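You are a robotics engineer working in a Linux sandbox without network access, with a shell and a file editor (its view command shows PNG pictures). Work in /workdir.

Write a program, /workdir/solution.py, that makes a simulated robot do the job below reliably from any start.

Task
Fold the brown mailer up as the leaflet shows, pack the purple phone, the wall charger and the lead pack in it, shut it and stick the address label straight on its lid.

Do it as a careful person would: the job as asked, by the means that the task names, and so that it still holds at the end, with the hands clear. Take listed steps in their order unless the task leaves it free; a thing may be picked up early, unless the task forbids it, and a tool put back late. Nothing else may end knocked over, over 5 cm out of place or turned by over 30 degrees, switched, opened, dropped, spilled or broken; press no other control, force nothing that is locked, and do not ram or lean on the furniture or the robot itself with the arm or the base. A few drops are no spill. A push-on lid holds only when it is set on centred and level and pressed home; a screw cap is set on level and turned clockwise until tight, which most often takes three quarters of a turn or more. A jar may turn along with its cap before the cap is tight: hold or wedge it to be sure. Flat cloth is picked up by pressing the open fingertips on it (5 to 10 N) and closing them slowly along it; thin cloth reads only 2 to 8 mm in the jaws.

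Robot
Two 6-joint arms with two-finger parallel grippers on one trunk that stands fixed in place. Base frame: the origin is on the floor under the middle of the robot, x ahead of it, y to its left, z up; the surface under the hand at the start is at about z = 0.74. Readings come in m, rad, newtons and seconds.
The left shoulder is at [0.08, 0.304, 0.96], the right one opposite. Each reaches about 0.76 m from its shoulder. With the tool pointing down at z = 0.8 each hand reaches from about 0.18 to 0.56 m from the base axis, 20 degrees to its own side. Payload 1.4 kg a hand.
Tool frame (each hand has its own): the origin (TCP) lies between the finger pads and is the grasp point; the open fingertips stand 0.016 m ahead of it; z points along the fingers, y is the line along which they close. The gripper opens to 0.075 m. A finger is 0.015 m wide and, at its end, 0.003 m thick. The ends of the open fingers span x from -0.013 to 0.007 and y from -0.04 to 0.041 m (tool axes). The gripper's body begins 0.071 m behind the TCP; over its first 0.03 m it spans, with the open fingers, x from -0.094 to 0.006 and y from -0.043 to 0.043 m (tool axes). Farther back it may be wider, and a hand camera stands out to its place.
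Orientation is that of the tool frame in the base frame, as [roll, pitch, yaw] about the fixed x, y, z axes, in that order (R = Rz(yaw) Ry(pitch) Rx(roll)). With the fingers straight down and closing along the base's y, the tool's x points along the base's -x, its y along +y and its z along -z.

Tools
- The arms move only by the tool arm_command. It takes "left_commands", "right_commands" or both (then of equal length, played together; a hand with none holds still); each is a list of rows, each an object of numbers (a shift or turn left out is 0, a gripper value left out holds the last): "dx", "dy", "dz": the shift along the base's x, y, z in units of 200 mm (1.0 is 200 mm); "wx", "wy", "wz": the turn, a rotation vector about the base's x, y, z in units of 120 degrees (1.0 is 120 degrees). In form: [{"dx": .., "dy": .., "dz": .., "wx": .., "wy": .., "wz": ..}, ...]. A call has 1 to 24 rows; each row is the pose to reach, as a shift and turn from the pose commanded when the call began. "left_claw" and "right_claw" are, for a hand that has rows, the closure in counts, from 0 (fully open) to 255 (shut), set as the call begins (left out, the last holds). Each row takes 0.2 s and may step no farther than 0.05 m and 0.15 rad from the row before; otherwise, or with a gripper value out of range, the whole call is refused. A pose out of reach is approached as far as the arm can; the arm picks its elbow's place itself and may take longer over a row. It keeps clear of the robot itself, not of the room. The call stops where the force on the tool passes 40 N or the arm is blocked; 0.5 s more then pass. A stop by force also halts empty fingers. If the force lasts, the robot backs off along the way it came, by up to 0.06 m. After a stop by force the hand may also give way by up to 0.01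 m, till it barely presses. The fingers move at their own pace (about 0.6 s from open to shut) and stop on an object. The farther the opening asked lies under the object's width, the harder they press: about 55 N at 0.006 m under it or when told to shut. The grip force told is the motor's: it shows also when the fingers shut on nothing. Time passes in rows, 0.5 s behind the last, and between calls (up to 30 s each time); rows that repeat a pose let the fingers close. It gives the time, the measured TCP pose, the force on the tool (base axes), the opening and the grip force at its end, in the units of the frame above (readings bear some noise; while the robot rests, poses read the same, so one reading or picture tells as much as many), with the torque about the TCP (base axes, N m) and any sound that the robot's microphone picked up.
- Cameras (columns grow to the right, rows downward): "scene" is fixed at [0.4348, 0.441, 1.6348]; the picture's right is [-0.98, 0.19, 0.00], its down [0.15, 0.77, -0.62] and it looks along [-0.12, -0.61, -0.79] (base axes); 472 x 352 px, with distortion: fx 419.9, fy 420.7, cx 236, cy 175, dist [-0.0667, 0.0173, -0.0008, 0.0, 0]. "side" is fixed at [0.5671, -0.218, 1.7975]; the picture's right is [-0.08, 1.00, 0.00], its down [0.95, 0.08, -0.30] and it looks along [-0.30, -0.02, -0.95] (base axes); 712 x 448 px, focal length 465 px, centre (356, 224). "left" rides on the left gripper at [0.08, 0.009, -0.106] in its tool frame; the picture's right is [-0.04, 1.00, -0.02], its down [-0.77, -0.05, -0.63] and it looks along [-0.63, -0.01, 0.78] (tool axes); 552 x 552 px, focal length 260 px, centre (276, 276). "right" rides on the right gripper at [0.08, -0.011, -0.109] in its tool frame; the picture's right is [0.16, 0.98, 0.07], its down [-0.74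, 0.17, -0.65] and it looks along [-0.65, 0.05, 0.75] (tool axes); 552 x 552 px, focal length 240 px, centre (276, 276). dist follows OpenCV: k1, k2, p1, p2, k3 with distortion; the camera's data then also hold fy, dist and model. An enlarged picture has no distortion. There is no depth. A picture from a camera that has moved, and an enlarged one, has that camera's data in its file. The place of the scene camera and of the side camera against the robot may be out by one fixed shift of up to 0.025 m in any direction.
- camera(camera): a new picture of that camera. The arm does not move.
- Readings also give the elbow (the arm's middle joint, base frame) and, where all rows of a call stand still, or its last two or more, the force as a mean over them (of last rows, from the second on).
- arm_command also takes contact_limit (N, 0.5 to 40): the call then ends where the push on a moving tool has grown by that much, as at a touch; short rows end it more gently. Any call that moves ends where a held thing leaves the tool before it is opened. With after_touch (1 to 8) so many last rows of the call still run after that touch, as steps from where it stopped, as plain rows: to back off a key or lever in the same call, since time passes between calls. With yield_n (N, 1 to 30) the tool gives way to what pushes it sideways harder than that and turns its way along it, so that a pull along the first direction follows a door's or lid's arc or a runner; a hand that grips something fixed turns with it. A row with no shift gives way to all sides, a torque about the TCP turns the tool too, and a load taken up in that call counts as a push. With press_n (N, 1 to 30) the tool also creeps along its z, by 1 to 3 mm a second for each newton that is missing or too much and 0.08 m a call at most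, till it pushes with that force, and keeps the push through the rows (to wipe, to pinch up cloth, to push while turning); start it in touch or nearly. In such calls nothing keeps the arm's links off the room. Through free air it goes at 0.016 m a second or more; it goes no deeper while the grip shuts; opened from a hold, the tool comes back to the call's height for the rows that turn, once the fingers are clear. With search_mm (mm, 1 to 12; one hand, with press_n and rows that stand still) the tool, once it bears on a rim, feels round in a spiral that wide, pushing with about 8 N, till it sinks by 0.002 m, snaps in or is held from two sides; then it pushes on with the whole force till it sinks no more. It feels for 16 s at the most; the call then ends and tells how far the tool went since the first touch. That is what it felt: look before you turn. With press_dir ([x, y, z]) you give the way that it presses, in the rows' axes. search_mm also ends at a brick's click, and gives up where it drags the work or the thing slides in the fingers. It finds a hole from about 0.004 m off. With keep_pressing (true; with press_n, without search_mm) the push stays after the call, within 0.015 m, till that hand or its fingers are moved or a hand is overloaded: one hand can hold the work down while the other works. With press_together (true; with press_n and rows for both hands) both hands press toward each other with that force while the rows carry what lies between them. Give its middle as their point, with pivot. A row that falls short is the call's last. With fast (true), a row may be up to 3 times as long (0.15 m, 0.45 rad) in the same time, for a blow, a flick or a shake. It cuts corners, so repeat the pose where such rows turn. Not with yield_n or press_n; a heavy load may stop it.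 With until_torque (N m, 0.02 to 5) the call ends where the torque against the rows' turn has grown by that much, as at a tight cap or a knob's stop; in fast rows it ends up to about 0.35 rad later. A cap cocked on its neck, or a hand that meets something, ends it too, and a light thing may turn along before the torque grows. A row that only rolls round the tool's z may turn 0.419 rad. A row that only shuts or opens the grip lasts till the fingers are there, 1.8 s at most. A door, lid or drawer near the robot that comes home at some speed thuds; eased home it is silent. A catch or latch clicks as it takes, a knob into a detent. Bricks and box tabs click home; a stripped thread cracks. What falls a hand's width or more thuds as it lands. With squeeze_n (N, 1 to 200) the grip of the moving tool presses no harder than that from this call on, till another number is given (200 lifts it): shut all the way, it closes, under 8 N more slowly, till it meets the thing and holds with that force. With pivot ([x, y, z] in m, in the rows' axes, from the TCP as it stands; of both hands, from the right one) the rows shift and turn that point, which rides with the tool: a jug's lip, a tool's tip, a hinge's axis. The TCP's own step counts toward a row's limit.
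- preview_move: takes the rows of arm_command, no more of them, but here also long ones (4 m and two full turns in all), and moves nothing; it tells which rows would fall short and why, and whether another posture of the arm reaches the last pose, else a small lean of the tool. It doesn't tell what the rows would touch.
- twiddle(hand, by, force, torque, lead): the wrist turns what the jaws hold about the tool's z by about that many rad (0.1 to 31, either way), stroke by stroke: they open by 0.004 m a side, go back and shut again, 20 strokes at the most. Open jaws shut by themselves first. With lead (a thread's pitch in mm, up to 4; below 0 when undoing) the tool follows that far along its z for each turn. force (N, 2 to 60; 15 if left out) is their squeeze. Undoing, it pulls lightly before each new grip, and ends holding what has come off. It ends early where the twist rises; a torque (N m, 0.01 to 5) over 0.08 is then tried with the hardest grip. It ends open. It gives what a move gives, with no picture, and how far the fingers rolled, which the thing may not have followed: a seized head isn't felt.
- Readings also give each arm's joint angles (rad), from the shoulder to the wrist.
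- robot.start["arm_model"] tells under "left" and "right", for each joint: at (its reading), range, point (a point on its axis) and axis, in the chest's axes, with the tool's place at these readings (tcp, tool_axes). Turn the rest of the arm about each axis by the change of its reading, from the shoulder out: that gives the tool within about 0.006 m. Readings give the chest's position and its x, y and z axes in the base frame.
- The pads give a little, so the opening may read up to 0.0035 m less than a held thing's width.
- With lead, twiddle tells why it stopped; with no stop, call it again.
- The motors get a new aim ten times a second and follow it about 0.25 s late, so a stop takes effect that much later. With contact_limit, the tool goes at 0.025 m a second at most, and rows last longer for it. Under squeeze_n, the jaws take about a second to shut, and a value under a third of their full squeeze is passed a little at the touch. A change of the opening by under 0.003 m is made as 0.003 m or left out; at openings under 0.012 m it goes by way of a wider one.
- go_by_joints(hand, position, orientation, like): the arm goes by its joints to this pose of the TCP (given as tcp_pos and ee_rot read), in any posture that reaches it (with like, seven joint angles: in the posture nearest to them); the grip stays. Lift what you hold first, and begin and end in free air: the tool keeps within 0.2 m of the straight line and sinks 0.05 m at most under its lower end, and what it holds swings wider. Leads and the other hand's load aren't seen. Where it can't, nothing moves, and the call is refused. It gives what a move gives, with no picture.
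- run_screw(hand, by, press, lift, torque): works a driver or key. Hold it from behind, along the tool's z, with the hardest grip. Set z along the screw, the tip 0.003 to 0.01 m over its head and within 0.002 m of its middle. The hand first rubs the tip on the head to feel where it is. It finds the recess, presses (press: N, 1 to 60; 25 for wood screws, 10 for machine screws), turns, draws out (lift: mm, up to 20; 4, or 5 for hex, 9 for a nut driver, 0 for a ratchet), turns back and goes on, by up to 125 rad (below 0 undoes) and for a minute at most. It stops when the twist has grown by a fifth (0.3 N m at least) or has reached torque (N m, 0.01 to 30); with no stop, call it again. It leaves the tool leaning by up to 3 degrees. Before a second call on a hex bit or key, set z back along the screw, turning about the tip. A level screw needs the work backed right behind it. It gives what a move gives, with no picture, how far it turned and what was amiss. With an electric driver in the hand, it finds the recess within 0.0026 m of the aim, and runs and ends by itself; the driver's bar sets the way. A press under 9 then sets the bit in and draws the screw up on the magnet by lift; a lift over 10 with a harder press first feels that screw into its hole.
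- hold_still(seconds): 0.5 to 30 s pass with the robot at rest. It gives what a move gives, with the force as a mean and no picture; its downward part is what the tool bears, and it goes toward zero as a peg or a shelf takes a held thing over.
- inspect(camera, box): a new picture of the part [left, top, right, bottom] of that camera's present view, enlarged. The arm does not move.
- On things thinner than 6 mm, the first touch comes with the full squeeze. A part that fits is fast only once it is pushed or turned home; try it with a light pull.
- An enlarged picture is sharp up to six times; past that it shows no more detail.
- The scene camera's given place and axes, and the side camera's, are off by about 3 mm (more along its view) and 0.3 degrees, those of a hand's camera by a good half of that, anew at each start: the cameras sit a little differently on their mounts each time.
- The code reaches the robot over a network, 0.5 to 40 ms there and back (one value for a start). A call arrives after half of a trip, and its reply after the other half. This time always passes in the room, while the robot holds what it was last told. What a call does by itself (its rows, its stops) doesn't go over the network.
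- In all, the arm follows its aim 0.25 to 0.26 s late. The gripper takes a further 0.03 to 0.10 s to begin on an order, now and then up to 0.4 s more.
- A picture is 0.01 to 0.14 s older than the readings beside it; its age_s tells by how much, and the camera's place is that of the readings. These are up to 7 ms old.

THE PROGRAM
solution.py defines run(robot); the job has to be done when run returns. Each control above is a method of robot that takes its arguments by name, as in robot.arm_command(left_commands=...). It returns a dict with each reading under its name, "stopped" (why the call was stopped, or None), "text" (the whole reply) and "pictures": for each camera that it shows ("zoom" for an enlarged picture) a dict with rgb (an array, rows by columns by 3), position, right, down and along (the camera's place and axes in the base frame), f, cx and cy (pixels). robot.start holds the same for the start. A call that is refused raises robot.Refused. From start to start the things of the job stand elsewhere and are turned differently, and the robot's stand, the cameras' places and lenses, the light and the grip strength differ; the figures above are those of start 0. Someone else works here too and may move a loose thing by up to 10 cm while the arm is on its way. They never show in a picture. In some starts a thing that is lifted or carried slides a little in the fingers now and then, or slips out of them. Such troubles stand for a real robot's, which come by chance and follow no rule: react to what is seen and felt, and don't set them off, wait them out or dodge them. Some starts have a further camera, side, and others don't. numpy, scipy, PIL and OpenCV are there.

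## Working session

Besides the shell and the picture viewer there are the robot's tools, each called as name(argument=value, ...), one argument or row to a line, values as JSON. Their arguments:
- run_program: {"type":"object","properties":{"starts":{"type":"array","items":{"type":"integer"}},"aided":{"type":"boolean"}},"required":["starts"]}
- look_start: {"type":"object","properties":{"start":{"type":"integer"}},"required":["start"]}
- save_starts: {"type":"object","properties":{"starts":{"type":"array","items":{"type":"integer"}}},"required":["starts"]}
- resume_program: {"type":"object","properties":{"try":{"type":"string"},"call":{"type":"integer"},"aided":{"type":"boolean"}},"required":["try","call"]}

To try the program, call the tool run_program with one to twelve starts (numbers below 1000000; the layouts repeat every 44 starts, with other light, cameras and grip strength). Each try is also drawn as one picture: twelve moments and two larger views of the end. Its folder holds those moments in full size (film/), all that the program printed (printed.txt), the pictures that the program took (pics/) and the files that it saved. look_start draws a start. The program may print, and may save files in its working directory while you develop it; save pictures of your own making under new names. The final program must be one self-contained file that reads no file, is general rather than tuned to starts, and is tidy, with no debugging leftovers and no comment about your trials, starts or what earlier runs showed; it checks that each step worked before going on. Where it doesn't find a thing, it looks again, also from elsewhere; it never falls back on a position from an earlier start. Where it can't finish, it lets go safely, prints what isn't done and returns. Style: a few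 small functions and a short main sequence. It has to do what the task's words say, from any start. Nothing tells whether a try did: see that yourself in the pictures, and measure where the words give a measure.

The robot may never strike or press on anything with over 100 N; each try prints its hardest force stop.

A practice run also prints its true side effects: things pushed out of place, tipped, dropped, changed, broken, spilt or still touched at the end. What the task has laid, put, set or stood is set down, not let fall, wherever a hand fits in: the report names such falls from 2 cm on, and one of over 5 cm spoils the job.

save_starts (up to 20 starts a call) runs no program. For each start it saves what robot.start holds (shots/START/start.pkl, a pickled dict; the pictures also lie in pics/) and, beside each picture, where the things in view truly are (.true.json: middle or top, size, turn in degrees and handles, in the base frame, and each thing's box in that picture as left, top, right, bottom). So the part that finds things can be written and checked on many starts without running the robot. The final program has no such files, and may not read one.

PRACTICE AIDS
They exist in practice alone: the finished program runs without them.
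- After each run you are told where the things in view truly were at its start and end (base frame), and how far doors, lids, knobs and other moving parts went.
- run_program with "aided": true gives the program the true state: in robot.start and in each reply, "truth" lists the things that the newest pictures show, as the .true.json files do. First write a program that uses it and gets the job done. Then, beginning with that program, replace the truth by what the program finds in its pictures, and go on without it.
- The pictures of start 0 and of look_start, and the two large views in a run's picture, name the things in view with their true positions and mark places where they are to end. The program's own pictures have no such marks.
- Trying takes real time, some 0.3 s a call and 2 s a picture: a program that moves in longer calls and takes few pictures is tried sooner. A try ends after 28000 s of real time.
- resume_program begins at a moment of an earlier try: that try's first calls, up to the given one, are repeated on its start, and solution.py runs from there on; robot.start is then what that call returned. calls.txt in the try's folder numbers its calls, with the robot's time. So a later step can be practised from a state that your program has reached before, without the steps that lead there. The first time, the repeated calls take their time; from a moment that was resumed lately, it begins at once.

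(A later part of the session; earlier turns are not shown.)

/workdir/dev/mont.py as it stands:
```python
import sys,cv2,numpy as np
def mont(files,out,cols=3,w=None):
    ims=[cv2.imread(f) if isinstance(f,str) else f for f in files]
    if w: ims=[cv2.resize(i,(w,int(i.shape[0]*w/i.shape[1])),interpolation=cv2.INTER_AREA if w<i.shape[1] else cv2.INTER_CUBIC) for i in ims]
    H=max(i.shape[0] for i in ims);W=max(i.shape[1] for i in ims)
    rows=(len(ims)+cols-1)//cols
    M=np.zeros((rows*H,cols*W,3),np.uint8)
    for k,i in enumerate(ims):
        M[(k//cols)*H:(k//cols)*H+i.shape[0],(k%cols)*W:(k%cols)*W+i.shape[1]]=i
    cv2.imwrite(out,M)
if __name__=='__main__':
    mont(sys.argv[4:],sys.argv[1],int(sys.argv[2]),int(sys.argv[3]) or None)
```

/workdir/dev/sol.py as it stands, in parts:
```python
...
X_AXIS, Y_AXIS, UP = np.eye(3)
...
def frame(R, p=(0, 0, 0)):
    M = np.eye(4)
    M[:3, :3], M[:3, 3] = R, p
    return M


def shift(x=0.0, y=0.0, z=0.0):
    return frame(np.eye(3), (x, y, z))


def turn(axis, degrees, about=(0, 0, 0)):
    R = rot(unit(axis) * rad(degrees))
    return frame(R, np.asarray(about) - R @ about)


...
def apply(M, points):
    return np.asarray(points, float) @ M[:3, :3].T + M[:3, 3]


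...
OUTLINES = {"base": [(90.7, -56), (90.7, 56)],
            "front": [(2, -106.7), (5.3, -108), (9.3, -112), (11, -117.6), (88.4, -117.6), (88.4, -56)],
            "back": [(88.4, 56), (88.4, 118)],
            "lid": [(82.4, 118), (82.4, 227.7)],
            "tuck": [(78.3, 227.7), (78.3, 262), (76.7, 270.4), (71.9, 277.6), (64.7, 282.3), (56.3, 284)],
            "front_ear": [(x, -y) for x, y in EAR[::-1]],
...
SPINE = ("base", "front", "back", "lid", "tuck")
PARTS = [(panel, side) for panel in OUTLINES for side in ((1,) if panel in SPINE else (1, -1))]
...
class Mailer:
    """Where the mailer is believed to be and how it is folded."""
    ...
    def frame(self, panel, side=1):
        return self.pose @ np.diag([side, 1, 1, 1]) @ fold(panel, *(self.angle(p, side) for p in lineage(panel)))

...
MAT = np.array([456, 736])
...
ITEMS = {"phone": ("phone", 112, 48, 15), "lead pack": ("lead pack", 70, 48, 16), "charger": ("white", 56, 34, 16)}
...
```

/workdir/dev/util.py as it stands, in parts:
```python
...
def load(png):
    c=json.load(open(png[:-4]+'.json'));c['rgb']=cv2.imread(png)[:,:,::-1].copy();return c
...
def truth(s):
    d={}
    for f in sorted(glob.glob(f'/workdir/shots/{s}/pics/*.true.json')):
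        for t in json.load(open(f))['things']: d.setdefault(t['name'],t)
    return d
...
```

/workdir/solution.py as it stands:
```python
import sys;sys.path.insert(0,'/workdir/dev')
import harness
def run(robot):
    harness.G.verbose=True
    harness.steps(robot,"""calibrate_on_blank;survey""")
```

```bash
cd /workdir && cat dev/harness.py do build last py pics.sh dev/maps.py dev/util.py dev/shotsurvey.py
```

```text
# dev harness: logging against the truth, state saving for resumes
import sys,os,re,pickle,glob,time,copy,traceback
import numpy as np,sol
from sol import *
np.set_printoptions(precision=1,suppress=True,linewidth=220)
TN={'front':'front wall','back':'back wall','lid':'lid','tuck':'tuck flap','wing':'%s lid wing','outer':'%s outer wall','top':'%s wall top','inner':'%s inner wall','front_ear':'%s front ear','back_ear':'%s back ear'}
AB={'front':'F','back':'B','lid':'L','tuck':'T','wing':'w','outer':'o','top':'t','inner':'i','front_ear':'fe','back_ear':'be'}
NAMES=[None]+['brown mailer '+TN[p].replace('%s','right' if s>0 else 'left') for p,s in PARTS[1:]]
SHORT=[None]+[('' if p in SPINE else 'r' if s>0 else 'l')+AB[p] for p,s in PARTS[1:]]
class G:calls=0;pics=0;truth={};stamp={};shown=np.zeros(len(PARTS));W=np.zeros(3);t=0;key=None;bench=None;verbose=True;looks=[];states={}
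def tpose(n='brown mailer'):
    t=G.truth.get(n);return None if t is None else shift(*np.array(t['centre'])*1e3+G.W)@turn(UP,t['yaw'])
def tangles():return np.array([0]+[G.truth.get(n,{}).get('now',0) for n in NAMES[1:]],float)
def fmt(v):return ' '.join(f'{x:.0f}' for x in v)
def tstate():
    a=tangles();m=G.truth.get('brown mailer')
    if not m:return ''
    o=f"[{fmt(tpose()[:2,3])} {m['yaw']:.0f}"+(f" t{m['tilt']}" if m.get('tilt',0)>1 else '')+'] '
    for i in range(1,len(a)):
        if abs(a[i]-G.shown[i])>2.5:o+=f'{SHORT[i]}={a[i]:.0f} ';G.shown[i]=a[i]
    return o
def where():
    f=[f for f in traceback.extract_stack() if f.filename.endswith('sol.py') and f.lineno>STEP0];return '.'.join(x.name[:9] for x in f[-2:-1])+(f"/{f[-1].name[:10]}{f[-1].lineno-getattr(getattr(sol,f[-1].name,None),'__code__',tpose.__code__).co_firstlineno}" if f else '')
STEP0=sol.locate_blank.__code__.co_firstlineno
def key(r):return (r['t'],*r['left_tcp_pos'],*r['right_tcp_pos'])
class Robot:
    def __init__(s,r):s.r=r;s.start=r.start;s.Refused=r.Refused;s.note(r.start)
    def note(s,r):
        for t in r.get('truth',[]):G.truth[t['name']]=t;G.stamp[t['name']]=G.calls
        G.t=r['t'];G.key=key(r)
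    def __getattr__(s,k):
        def f(**o):
            G.calls+=1;r=getattr(s.r,k)(**o);s.note(r)
            for p in r.get('pictures',{}).values():p['n']=G.pics;G.pics+=1
            if k not in('inspect','camera'):
                for l in r['text'].split('\n'):
                    if not re.match(r'(t:|left_|right_|chest|(left|right) joints allow)',l):print('  !',l[:110])
            return r
        return f
def wrap(owner,name):
    def deco(g):
        f=getattr(owner,name);setattr(owner,name,lambda *a,**k:g(f,*a,**k))
    return deco
@wrap(View,'__init__')
def _(f,self,picture,pose,tint,balls):
    f(self,picture,pose,tint,balls);self.args=({k:v for k,v in picture.items() if k!='rgb'},pose,tint,balls)
@wrap(Rig,'play')
def _(f,self,paths,*a,**k):
    arms=list(paths)
    try:f(self,paths,*a,**k)
    finally:
        old=G.__dict__.get('line');s=tstate();free=any(x.name=='swing' for x in traceback.extract_stack());G.line=s.split(']')[0]+'] '
        if G.verbose and self.box and not(free and s==old):
            print(f"#{G.calls} {where()}{' go' if free else ''} {s[len(old):] if old and s.startswith(old) else s}"+''.join(f"|{a.name[0]} g{a.gap:.0f}/{a.squeeze:.0f} f{fmt(self.box.pose[:3,:3].T@a.force)} " for a in arms).replace('-0 ','0 '))
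def keep(kind,views,**o):
    G.looks.append(dict(kind=kind,views=[v.args for v in views],truth=copy.deepcopy(G.truth),fresh={n for n,c in G.stamp.items() if c>G.calls-len(views)},W=G.W,call=G.calls,where=where(),**o));pickle.dump(G.looks,open('looks.pkl','wb'))
def boxerr(box,fresh):
    if 'brown mailer' not in G.truth:return f'[{fmt(box.pose[:2,3])} {yaw(box.pose):.0f}] {fmt(box.angles[1:])}'
    T=tpose();e=box.angles-tangles()
    return (f"e{fmt(box.pose[:2,3]-T[:2,3])} {(yaw(box.pose)-yaw(T)+180)%360-180:.0f} " if 'brown mailer' in fresh else '')+' '.join(f'{SHORT[i]}{e[i]:+.0f}' for i in range(1,len(e)) if abs(e[i])>4 and NAMES[i] in fresh)
if hasattr(Mailer,'track'):
  @wrap(Mailer,'track')
  def _(f,self,views,*a):
    keep('track',views,box=(self.pose,self.angles.copy()),args=a);t=time.process_time();r=f(self,views,*a)
    print(f"#{G.calls} {where()} LOOK{len(G.looks)-1} {tstate()}: {boxerr(self,G.looks[-1]['fresh'])} q{r:.2f}");return r
@wrap(Bench,'overview')
def _(f,self,**k):
    v=f(self,**k);keep('overview',v,table=self.table,box=self.box and (self.box.pose,self.box.angles));return v
@wrap(sol,'calibrate')
def _(f,cameras,sightings,blank):
    B,e=f(cameras,sightings,blank);G.W=np.zeros(3);T=tpose()
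    if T is not None:G.W=B[:3,3]+(0,0,.8)-T[:3,3]
    print('cal',len(e),f'{np.median(e):.1f} {e.max():.1f} W',G.W);return B,e
def save(bench,name):
    r=bench.robot;bench.robot=None;G.states[G.key]=(name,G.calls,G.W,copy.deepcopy(G.truth),pickle.dumps(bench));bench.robot=r;pickle.dump(G.states,open('state.pkl','wb'))
def load(data,robot):
    b=pickle.loads(data);b.robot=robot
    return b
def begin(robot):
    sys.stdout=open('log.txt','w',buffering=1);now=robot.start;robot=Robot(robot)
    if now['t']==0:
        b=Bench(robot)
        for p in b.cameras.first.values():p['rgb']=np.zeros(p['rgb'].shape[:2]+(0,))
        return b
    st=re.search(r'start(\d+)',os.getcwd()).group(1);far=lambda k:np.abs(np.subtract(k,key(now)))@[1,*[300]*6];best=9e9
    for f in sorted(glob.glob(f'/workdir/runs/*_start{st}/looks.pkl')+glob.glob(f'/workdir/runs/*_start{st}/new'))[::-1]:
        f=os.path.dirname(f)+'/state.pkl'
        if not os.path.exists(f):continue
        d=pickle.load(open(f,'rb'));k=min(d,key=far);best=min(best,far(k))
        if far(k)<1:
            name,G.calls,G.W,tr,data=d[k];G.truth={**tr,**G.truth};print('resumed',f.split('/')[-2],name,G.calls,round(far(k),2));b=load(data,robot);b.take(now);return b
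    raise SystemExit(f'NO STATE {best}')
def steps(robot,text):
    b=begin(robot);open('new','w')
    try:
        for s in text.split(';'):
            s=s.strip();name,*args=s.split(' ',1);t=time.time()
            eval(f"{name}(b,{''.join(args)})",vars(sol),dict(b=b));save(b,s);print(f'== #{G.calls} {s} t{G.t:.0f} {tstate()}')
    except Trouble as e:print('TROUBLE',e);save(b,'trouble')
    except Exception:print(traceback.format_exc()[-700:])
def views_of(run,look):
    fs=sorted((f for f in glob.glob(f'/workdir/runs/{run}/pics/*.png') if '/000_' not in f),key=lambda f:int(os.path.basename(f).split('_')[0]))
    return [View(dict(p,rgb=cv2.imread(fs[p['n']])[:,:,::-1]),*a) for p,*a in look['views']]
def looks_of(run):return pickle.load(open(f'/workdir/runs/{run}/looks.pkl','rb'))
#!/bin/bash
# usage: ./do "step;step args" [quiet]   builds and makes solution.py a runner of these steps
/workdir/build
cat > /workdir/solution.py <<F
import sys;sys.path.insert(0,'/workdir/dev')
import harness
def run(robot):
    harness.G.verbose=$([ -z "$2" ] && echo True || echo False)
    harness.steps(robot,"""$1""")
F
#!/bin/bash
cat /workdir/src/[0-9]*.py > /workdir/dev/sol.py
#!/bin/bash
n=$(ls -d /workdir/runs/* | tail -1 | sed 's/_start.*//'); for d in ${n}_*; do echo "## $d"; cut -c1-200 $d/log.txt | sed "s,M\[,[,; s, t0 , ,"; done
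#!/bin/bash
# usage: ./py <<E ... E   (python with dev on the path)
PYTHONPATH=$PYTHONPATH:/workdir/dev python3 "${@:--}"
#!/bin/bash
# usage: pics.sh cols width [sed range] [run dir]
d=${4:-$(ls -d /workdir/runs/* | tail -1)}
python3 /workdir/dev/mont.py /tmp/m.png $1 $2 $(ls $d/pics/*.png | grep -v /000_ | sed -n "${3:-1,\$p}")
from sol import *
import util,time
np.set_printoptions(precision=1,suppress=True,linewidth=220)
_s=util.start(4);AL,AR=Arm(_s,'left'),Arm(_s,'right')
for a in(AL,AR):a.mount=shift(*a.points[0])@nudge(np.r_[0,0,0,0,-.012,0])@shift(*-a.points[0])
def margin(B,stops,floor=-15):
    best=(99,'')
    for side,p,f,gap in stops:
        a=AR if side>0 else AL;q,miss=a.inverse(inv(a.mount)@B@p)
        m=np.r_[200*np.minimum(q-a.low,a.high-q),-miss];best=min(best,(m.min(),'123456r'[m.argmin()]))
        if best[0]<floor:return best
        aim=np.clip(q+a.levers(q)@down(f)/STIFFNESS,a.low,a.high);c,r=a.balls(aim,gap);d=off_body(c)-r-18
        i=d.argmin();best=min(best,(d[i],'f' if i<20 else 'p' if i<32 else 'm' if i<35 else 'c' if i<38 else 'w'))
    return best
def rmap(title,stops,yaws=(-120,-105,-90,-75,-60),xs=(430,400,370,340,310)):
    print(title,yaws)
    for x in xs:
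        print(x,' | '.join(''.join('#' if m>15 else '+' if m>5 else k if m>-15 else '.' for y in range(150,-151,-30) for m,k in[margin(shift(x,y,740)@turn(UP,w),stops)]) for w in yaws))
import json,cv2,numpy as np,glob,pickle
def load(png):
    c=json.load(open(png[:-4]+'.json'));c['rgb']=cv2.imread(png)[:,:,::-1].copy();return c
def proj(p,X):
    d=np.asarray(X,float)-np.array(p['position']);z=d@np.array(p['along'])
    x=(d@np.array(p['right']))/z;y=(d@np.array(p['down']))/z
    if p.get('dist') is not None:
        k1,k2,p1,p2,k3=p['dist'];r=x*x+y*y;g=1+k1*r+k2*r*r+k3*r**3
        x,y=x*g+2*p1*x*y+p2*(r+2*x*x),y*g+p1*(r+2*y*y)+2*p2*x*y
    return np.stack([p['cx']+p['f']*x,p['cy']+p.get('fy',p['f'])*y],-1)
def truth(s):
    d={}
    for f in sorted(glob.glob(f'/workdir/shots/{s}/pics/*.true.json')):
        for t in json.load(open(f))['things']: d.setdefault(t['name'],t)
    return d
def start(s): return pickle.load(open(f'/workdir/shots/{s}/start.pkl','rb'))
from sol import *
import util,pickle,sys
np.set_printoptions(precision=0,suppress=True,linewidth=200)
def shot(st):
    class Rb:
        start=util.start(st)
        def inspect(s,camera,box):
            p=dict(s.start['pictures'][camera])
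            if p.get('dist') is not None:
                K=lambda fy:np.array([[p['f'],0,p['cx']-.5],[0,fy,p['cy']-.5],[0,0,1]]);p['rgb']=cv2.undistort(p['rgb'],K(p['fy']),np.array(p['dist']),None,K(p['f']))
            return dict(s.start,pictures={'zoom':p})
    b=Bench(Rb());T=util.truth(st);P=lambda n:shift(*np.array(T[n]['centre'])*1e3)@turn(UP,T[n]['yaw'])
    B=shift(z=-.8)@P('brown mailer');C=b.cameras;b.box=Mailer(B);b.table=B[2,3]
    for n in list(C.first):
        e=sight_blank(C,n,B)
        if e is None:C.trusted.remove(n)
        elif n in C.fixed:C.fixes[n]=inv(C.pose(n))@shift(*(B[:3,3]-(C.pose(n)@inv(e))[:3,3]))@C.pose(n)
        else:C.fixes[n]=inv(C.pose(n))@B@e
    return b,C.views(None),P
if __name__=='__main__':
  out={};S=[];old=pickle.load(open('/workdir/dev/mats.pkl','rb'))
  if old[0].shape!=(4,4):print(np.median([sorted(cv2.minAreaRect(np.float32(m))[1]) for m in old.values()],0))
  for st in range(44):
    b,V,P=shot(st);o='';b.overview=lambda **k:list(V)
    import sol;m=sol.match;sc=[];sol.match=lambda *a:[r:=m(*a),sc.append(r[0])][0]
    try:map_room(b);find_items(b)
    except Trouble as e:o+=str(e)
    sol.match=m;S.append((sc+[0]*5)[:5])
    for n,t,d in(('phone','purple phone',90),('lead pack','lead pack',0),('charger','wall charger',0),('label','address label',0)):
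        f=b.label if n=='label' else b.items.get(n)
        if f is not None:
            e=np.r_[apply(inv(P(t)),f[:3,3])[:2],(yaw(f)-yaw(P(t))-d+90)%180-90]
            if (np.abs(e)>(14,7,8)).any():o+=f' {n}:{e}'
    if o:print(st,o,np.array(sc)*100)
    out[st]=find_mat(V,b.table)[1]
  print(np.percentile(S,[0,10,50],axis=0)*100);pickle.dump(out,open('/workdir/dev/mats.pkl','wb'))
```

```bash
cd /workdir; cat dev/dry.py
```

```text
# kinematic dry run of solution.py: python3 dev/dry.py start...
import sys;sys.path[:0]=['/workdir/dev','/workdir']
import core,lab,util,shape,numpy as np,traceback,io,contextlib
from core import *
def line():
    return [f.lineno for f in traceback.extract_stack() if f.filename.endswith(('solution.py','steps.py'))]
seen={}
def warn(kind,val,info=''):
    k=(kind,tuple(line()))
    if k not in seen or val<seen[k][0]:seen[k]=(val,info)
core.unreachable=lambda a,q,m:warn('REACH '+a.name,-m,np.degrees(q).round())
core.tight=lambda a,l,e:warn('TIGHT '+a.name,-l,e.round())
def play(self,paths,settle=1,**o):
    for a in self.arms:
        if a.name+'_claw' in o:a.gap=75*(1-o[a.name+'_claw']/255)
    n=max(map(len,paths.values()));self.reply['t']=round(self.reply['t']+.2*(n+settle)+.5,1)
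    for i in sorted({*range(0,n,3),n-1}):
        for a,p in paths.items():a.command(*p[min(i,len(p)-1)]);a.q=a.wanted
        P={a:{k:apply(a.mount,v[::3]) for k,v in shape.parts(a,a.q+a.offsets,a.gap).items()} for a in self.arms}
        N={a:{k:v[::3] for k,v in shape.parts(a,a.aim,a.gap).items()} for a in self.arms}
        d=shape.nearest(*P.values())
        if d[0]<10:warn('HANDS',d[0],d[1:])
        for a,b in(self.arms,self.arms[::-1]):
            d=shape.nearest({k:N[a][k] for k in('j4','j5','fore')},N[b])
            if d[0]<40:warn('ARMS',d[0],d[1:])
        for a in paths:
            for k,v in N[a].items():
                b=np.hypot(np.maximum(v[:,0]-145,0),np.maximum(np.abs(v[:,2]-820)-30,0)).min()
                if b<30:warn('BEAM '+a.name,b,k)
                z=P[a][k][:,2].min()-TZ
                if z<(-4 if k in('f1','f2') else 6):warn('TABLE '+a.name,z,k)
core.Rig.play=play
class Robot:
    def __init__(s,st):
        s.start=util.start(st);s.start['truth']=list(util.truth(st).values())
    def __getattr__(s,k):return lambda **o:s.start
lab.tolog=lambda:None
for arg in sys.argv[1:]:
    arg,*at=arg.split('@')
    st=int(lab.re.search(r'start(\d+)',arg).group(1)) if ':' in arg else int(arg)
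    lab.startno=lambda:st
    sys.modules.pop('solution',None);sys.modules.pop('steps',None);import solution
    r=Robot(st);TZ=lab.box(r.start)[2,3]
    if ':' in arg:
        d,c=arg.split(':');r.start=[v[2] for v in lab.pickle.load(open(f'/workdir/runs/{d}/state.pkl','rb')).values() if v[0]==int(c)][0]
    if at:
        x,y,w=map(float,at[0].split(','));m=lab.things(r.start)['brown mailer'];m['centre']=[x/1e3,y/1e3,m['centre'][2]];m['yaw']=w
    seen.clear();r.dry=True
    with contextlib.redirect_stdout(io.StringIO()):solution.run(r)
    print('start',st,*at,'t',r.start['t'])
    for (k,l),(v,i) in seen.items():print(' ',k,l,round(v),i)
```

```bash
cd /workdir && cat > dev/lay2.py <<'E'
from sol import *
import util,pickle,sys
M=pickle.load(open('/workdir/dev/mats.pkl','rb'))
TN={'phone':('purple phone',90),'lead pack':('lead pack',0),'charger':('wall charger',0)}
def layout(st):
    T=util.truth(st);P=lambda n,d=0:shift(*np.array(T[n]['centre'])*1e3)@turn(UP,T[n]['yaw']+d)
    return dict(box=shift(z=-.8)@P('brown mailer'),mat=M[st%44],label=P('address label'),items={n:P(*a) for n,a in TN.items()},T=T)
K=.19;SZ=(150,235)
def canvas():return np.full(SZ+(3,),255,np.uint8)
def px(p):return np.int32(np.c_[(560-p[:,1])*K,(900-p[:,0])*K]*16)
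def poly(im,p,c):cv2.fillPoly(im,[px(p)],c,cv2.LINE_AA,4)
def rect(P,a,b):return apply(P,np.array([(-1,-1,0),(1,-1,0),(1,1,0),(-1,1,0)])*(a/2,b/2,0))
def drawbox(im,box,c=(120,170,210)):
    for p,s in PARTS:
        o=np.array(OUTLINES[p]);o=np.vstack([o,o[::-1]*(-1,1)]) if p in SPINE else o
        poly(im,apply(box.frame(p,s),np.insert(o,2,0,1)),c)
COL={'phone':(200,0,160),'lead pack':(0,160,0),'charger':(0,0,255)}
def draw(st,box=None,items=None):
    l=layout(st);im=canvas();poly(im,rect(l['mat'],*MAT),(225,235,225));drawbox(im,box or Mailer(l['box']))
    poly(im,rect(l['label']@shift(0,41),120,118),(60,60,60));poly(im,rect(l['label'],60,85),(200,200,200))
    for n,t in l['T'].items():
        if 'leaf' in n or 'stand' in n:poly(im,rect(shift(*np.array(t['centre'])*1e3)@turn(UP,t['yaw']),*np.maximum(np.array(t['size'][:2])*1e3,10)),(255,100,0))
    for n,P in(items or l['items']).items():poly(im,rect(P,*ITEMS[n][1:3]),COL[n])
    for y in(300,-300):cv2.circle(im,tuple(px(np.array([[60,y]]))[0]),int(520*K*16),(0,0,0),1,cv2.LINE_AA,4)
    cv2.circle(im,tuple(px(np.array([[385,0]]))[0]),32,(0,0,0),-1,cv2.LINE_AA,4)
    cv2.putText(im,str(st),(2,14),0,.5,(0,0,0));im[-1]=0;im[:,-1]=0;return im
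def sheet(ims,n=7):
    ims=ims+[canvas()]*(-len(ims)%n);cv2.imwrite('/tmp/m.png',np.vstack([np.hstack(ims[i:i+n]) for i in range(0,len(ims),n)]))
if __name__=='__main__':sheet([draw(s) for s in range(44)]);print([n for n in layout(0)['T'] if 'mailer' not in n])
E
./build; ./py dev/lay2.py
```

```text
['purple phone', 'wall charger', 'lead pack', 'address label', 'label feeder']
```

View /tmp/m.png

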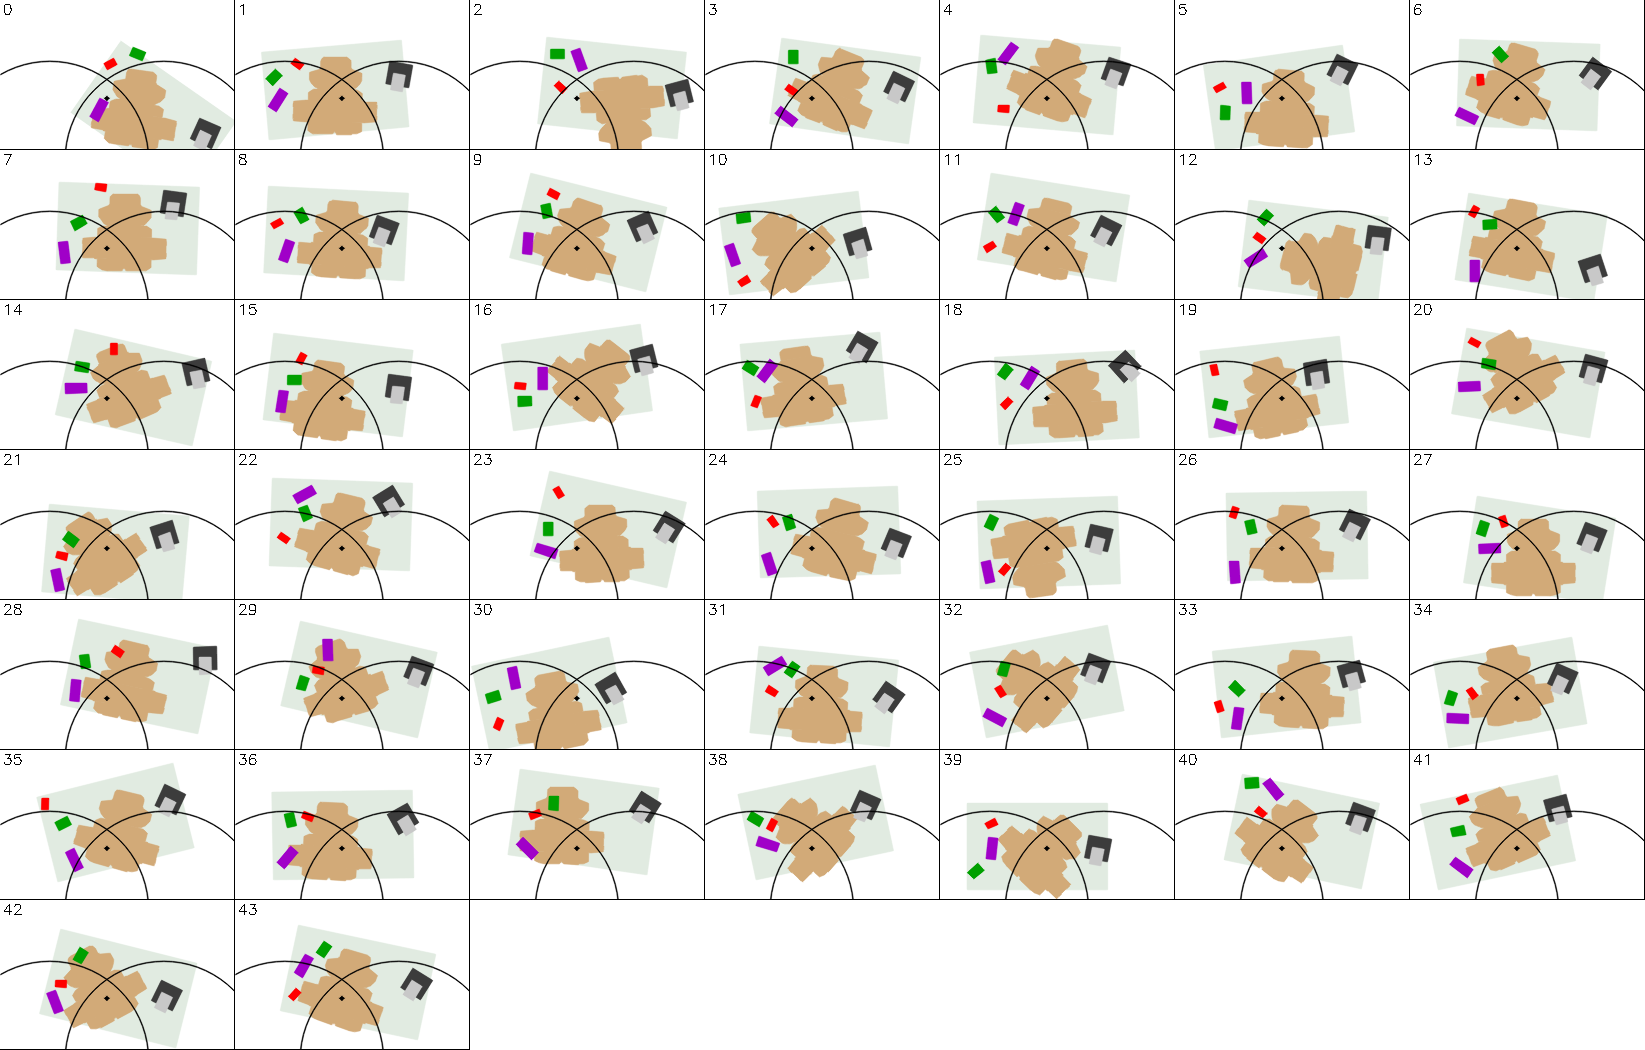

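```bash
cd /workdir && python3 dev/mont.py /tmp/m.png 4 400 $(for s in 0 2 12 23 37 30 5 40; do ls shots/$s/pics/*side.png; done)
```

```text
(no output)
```

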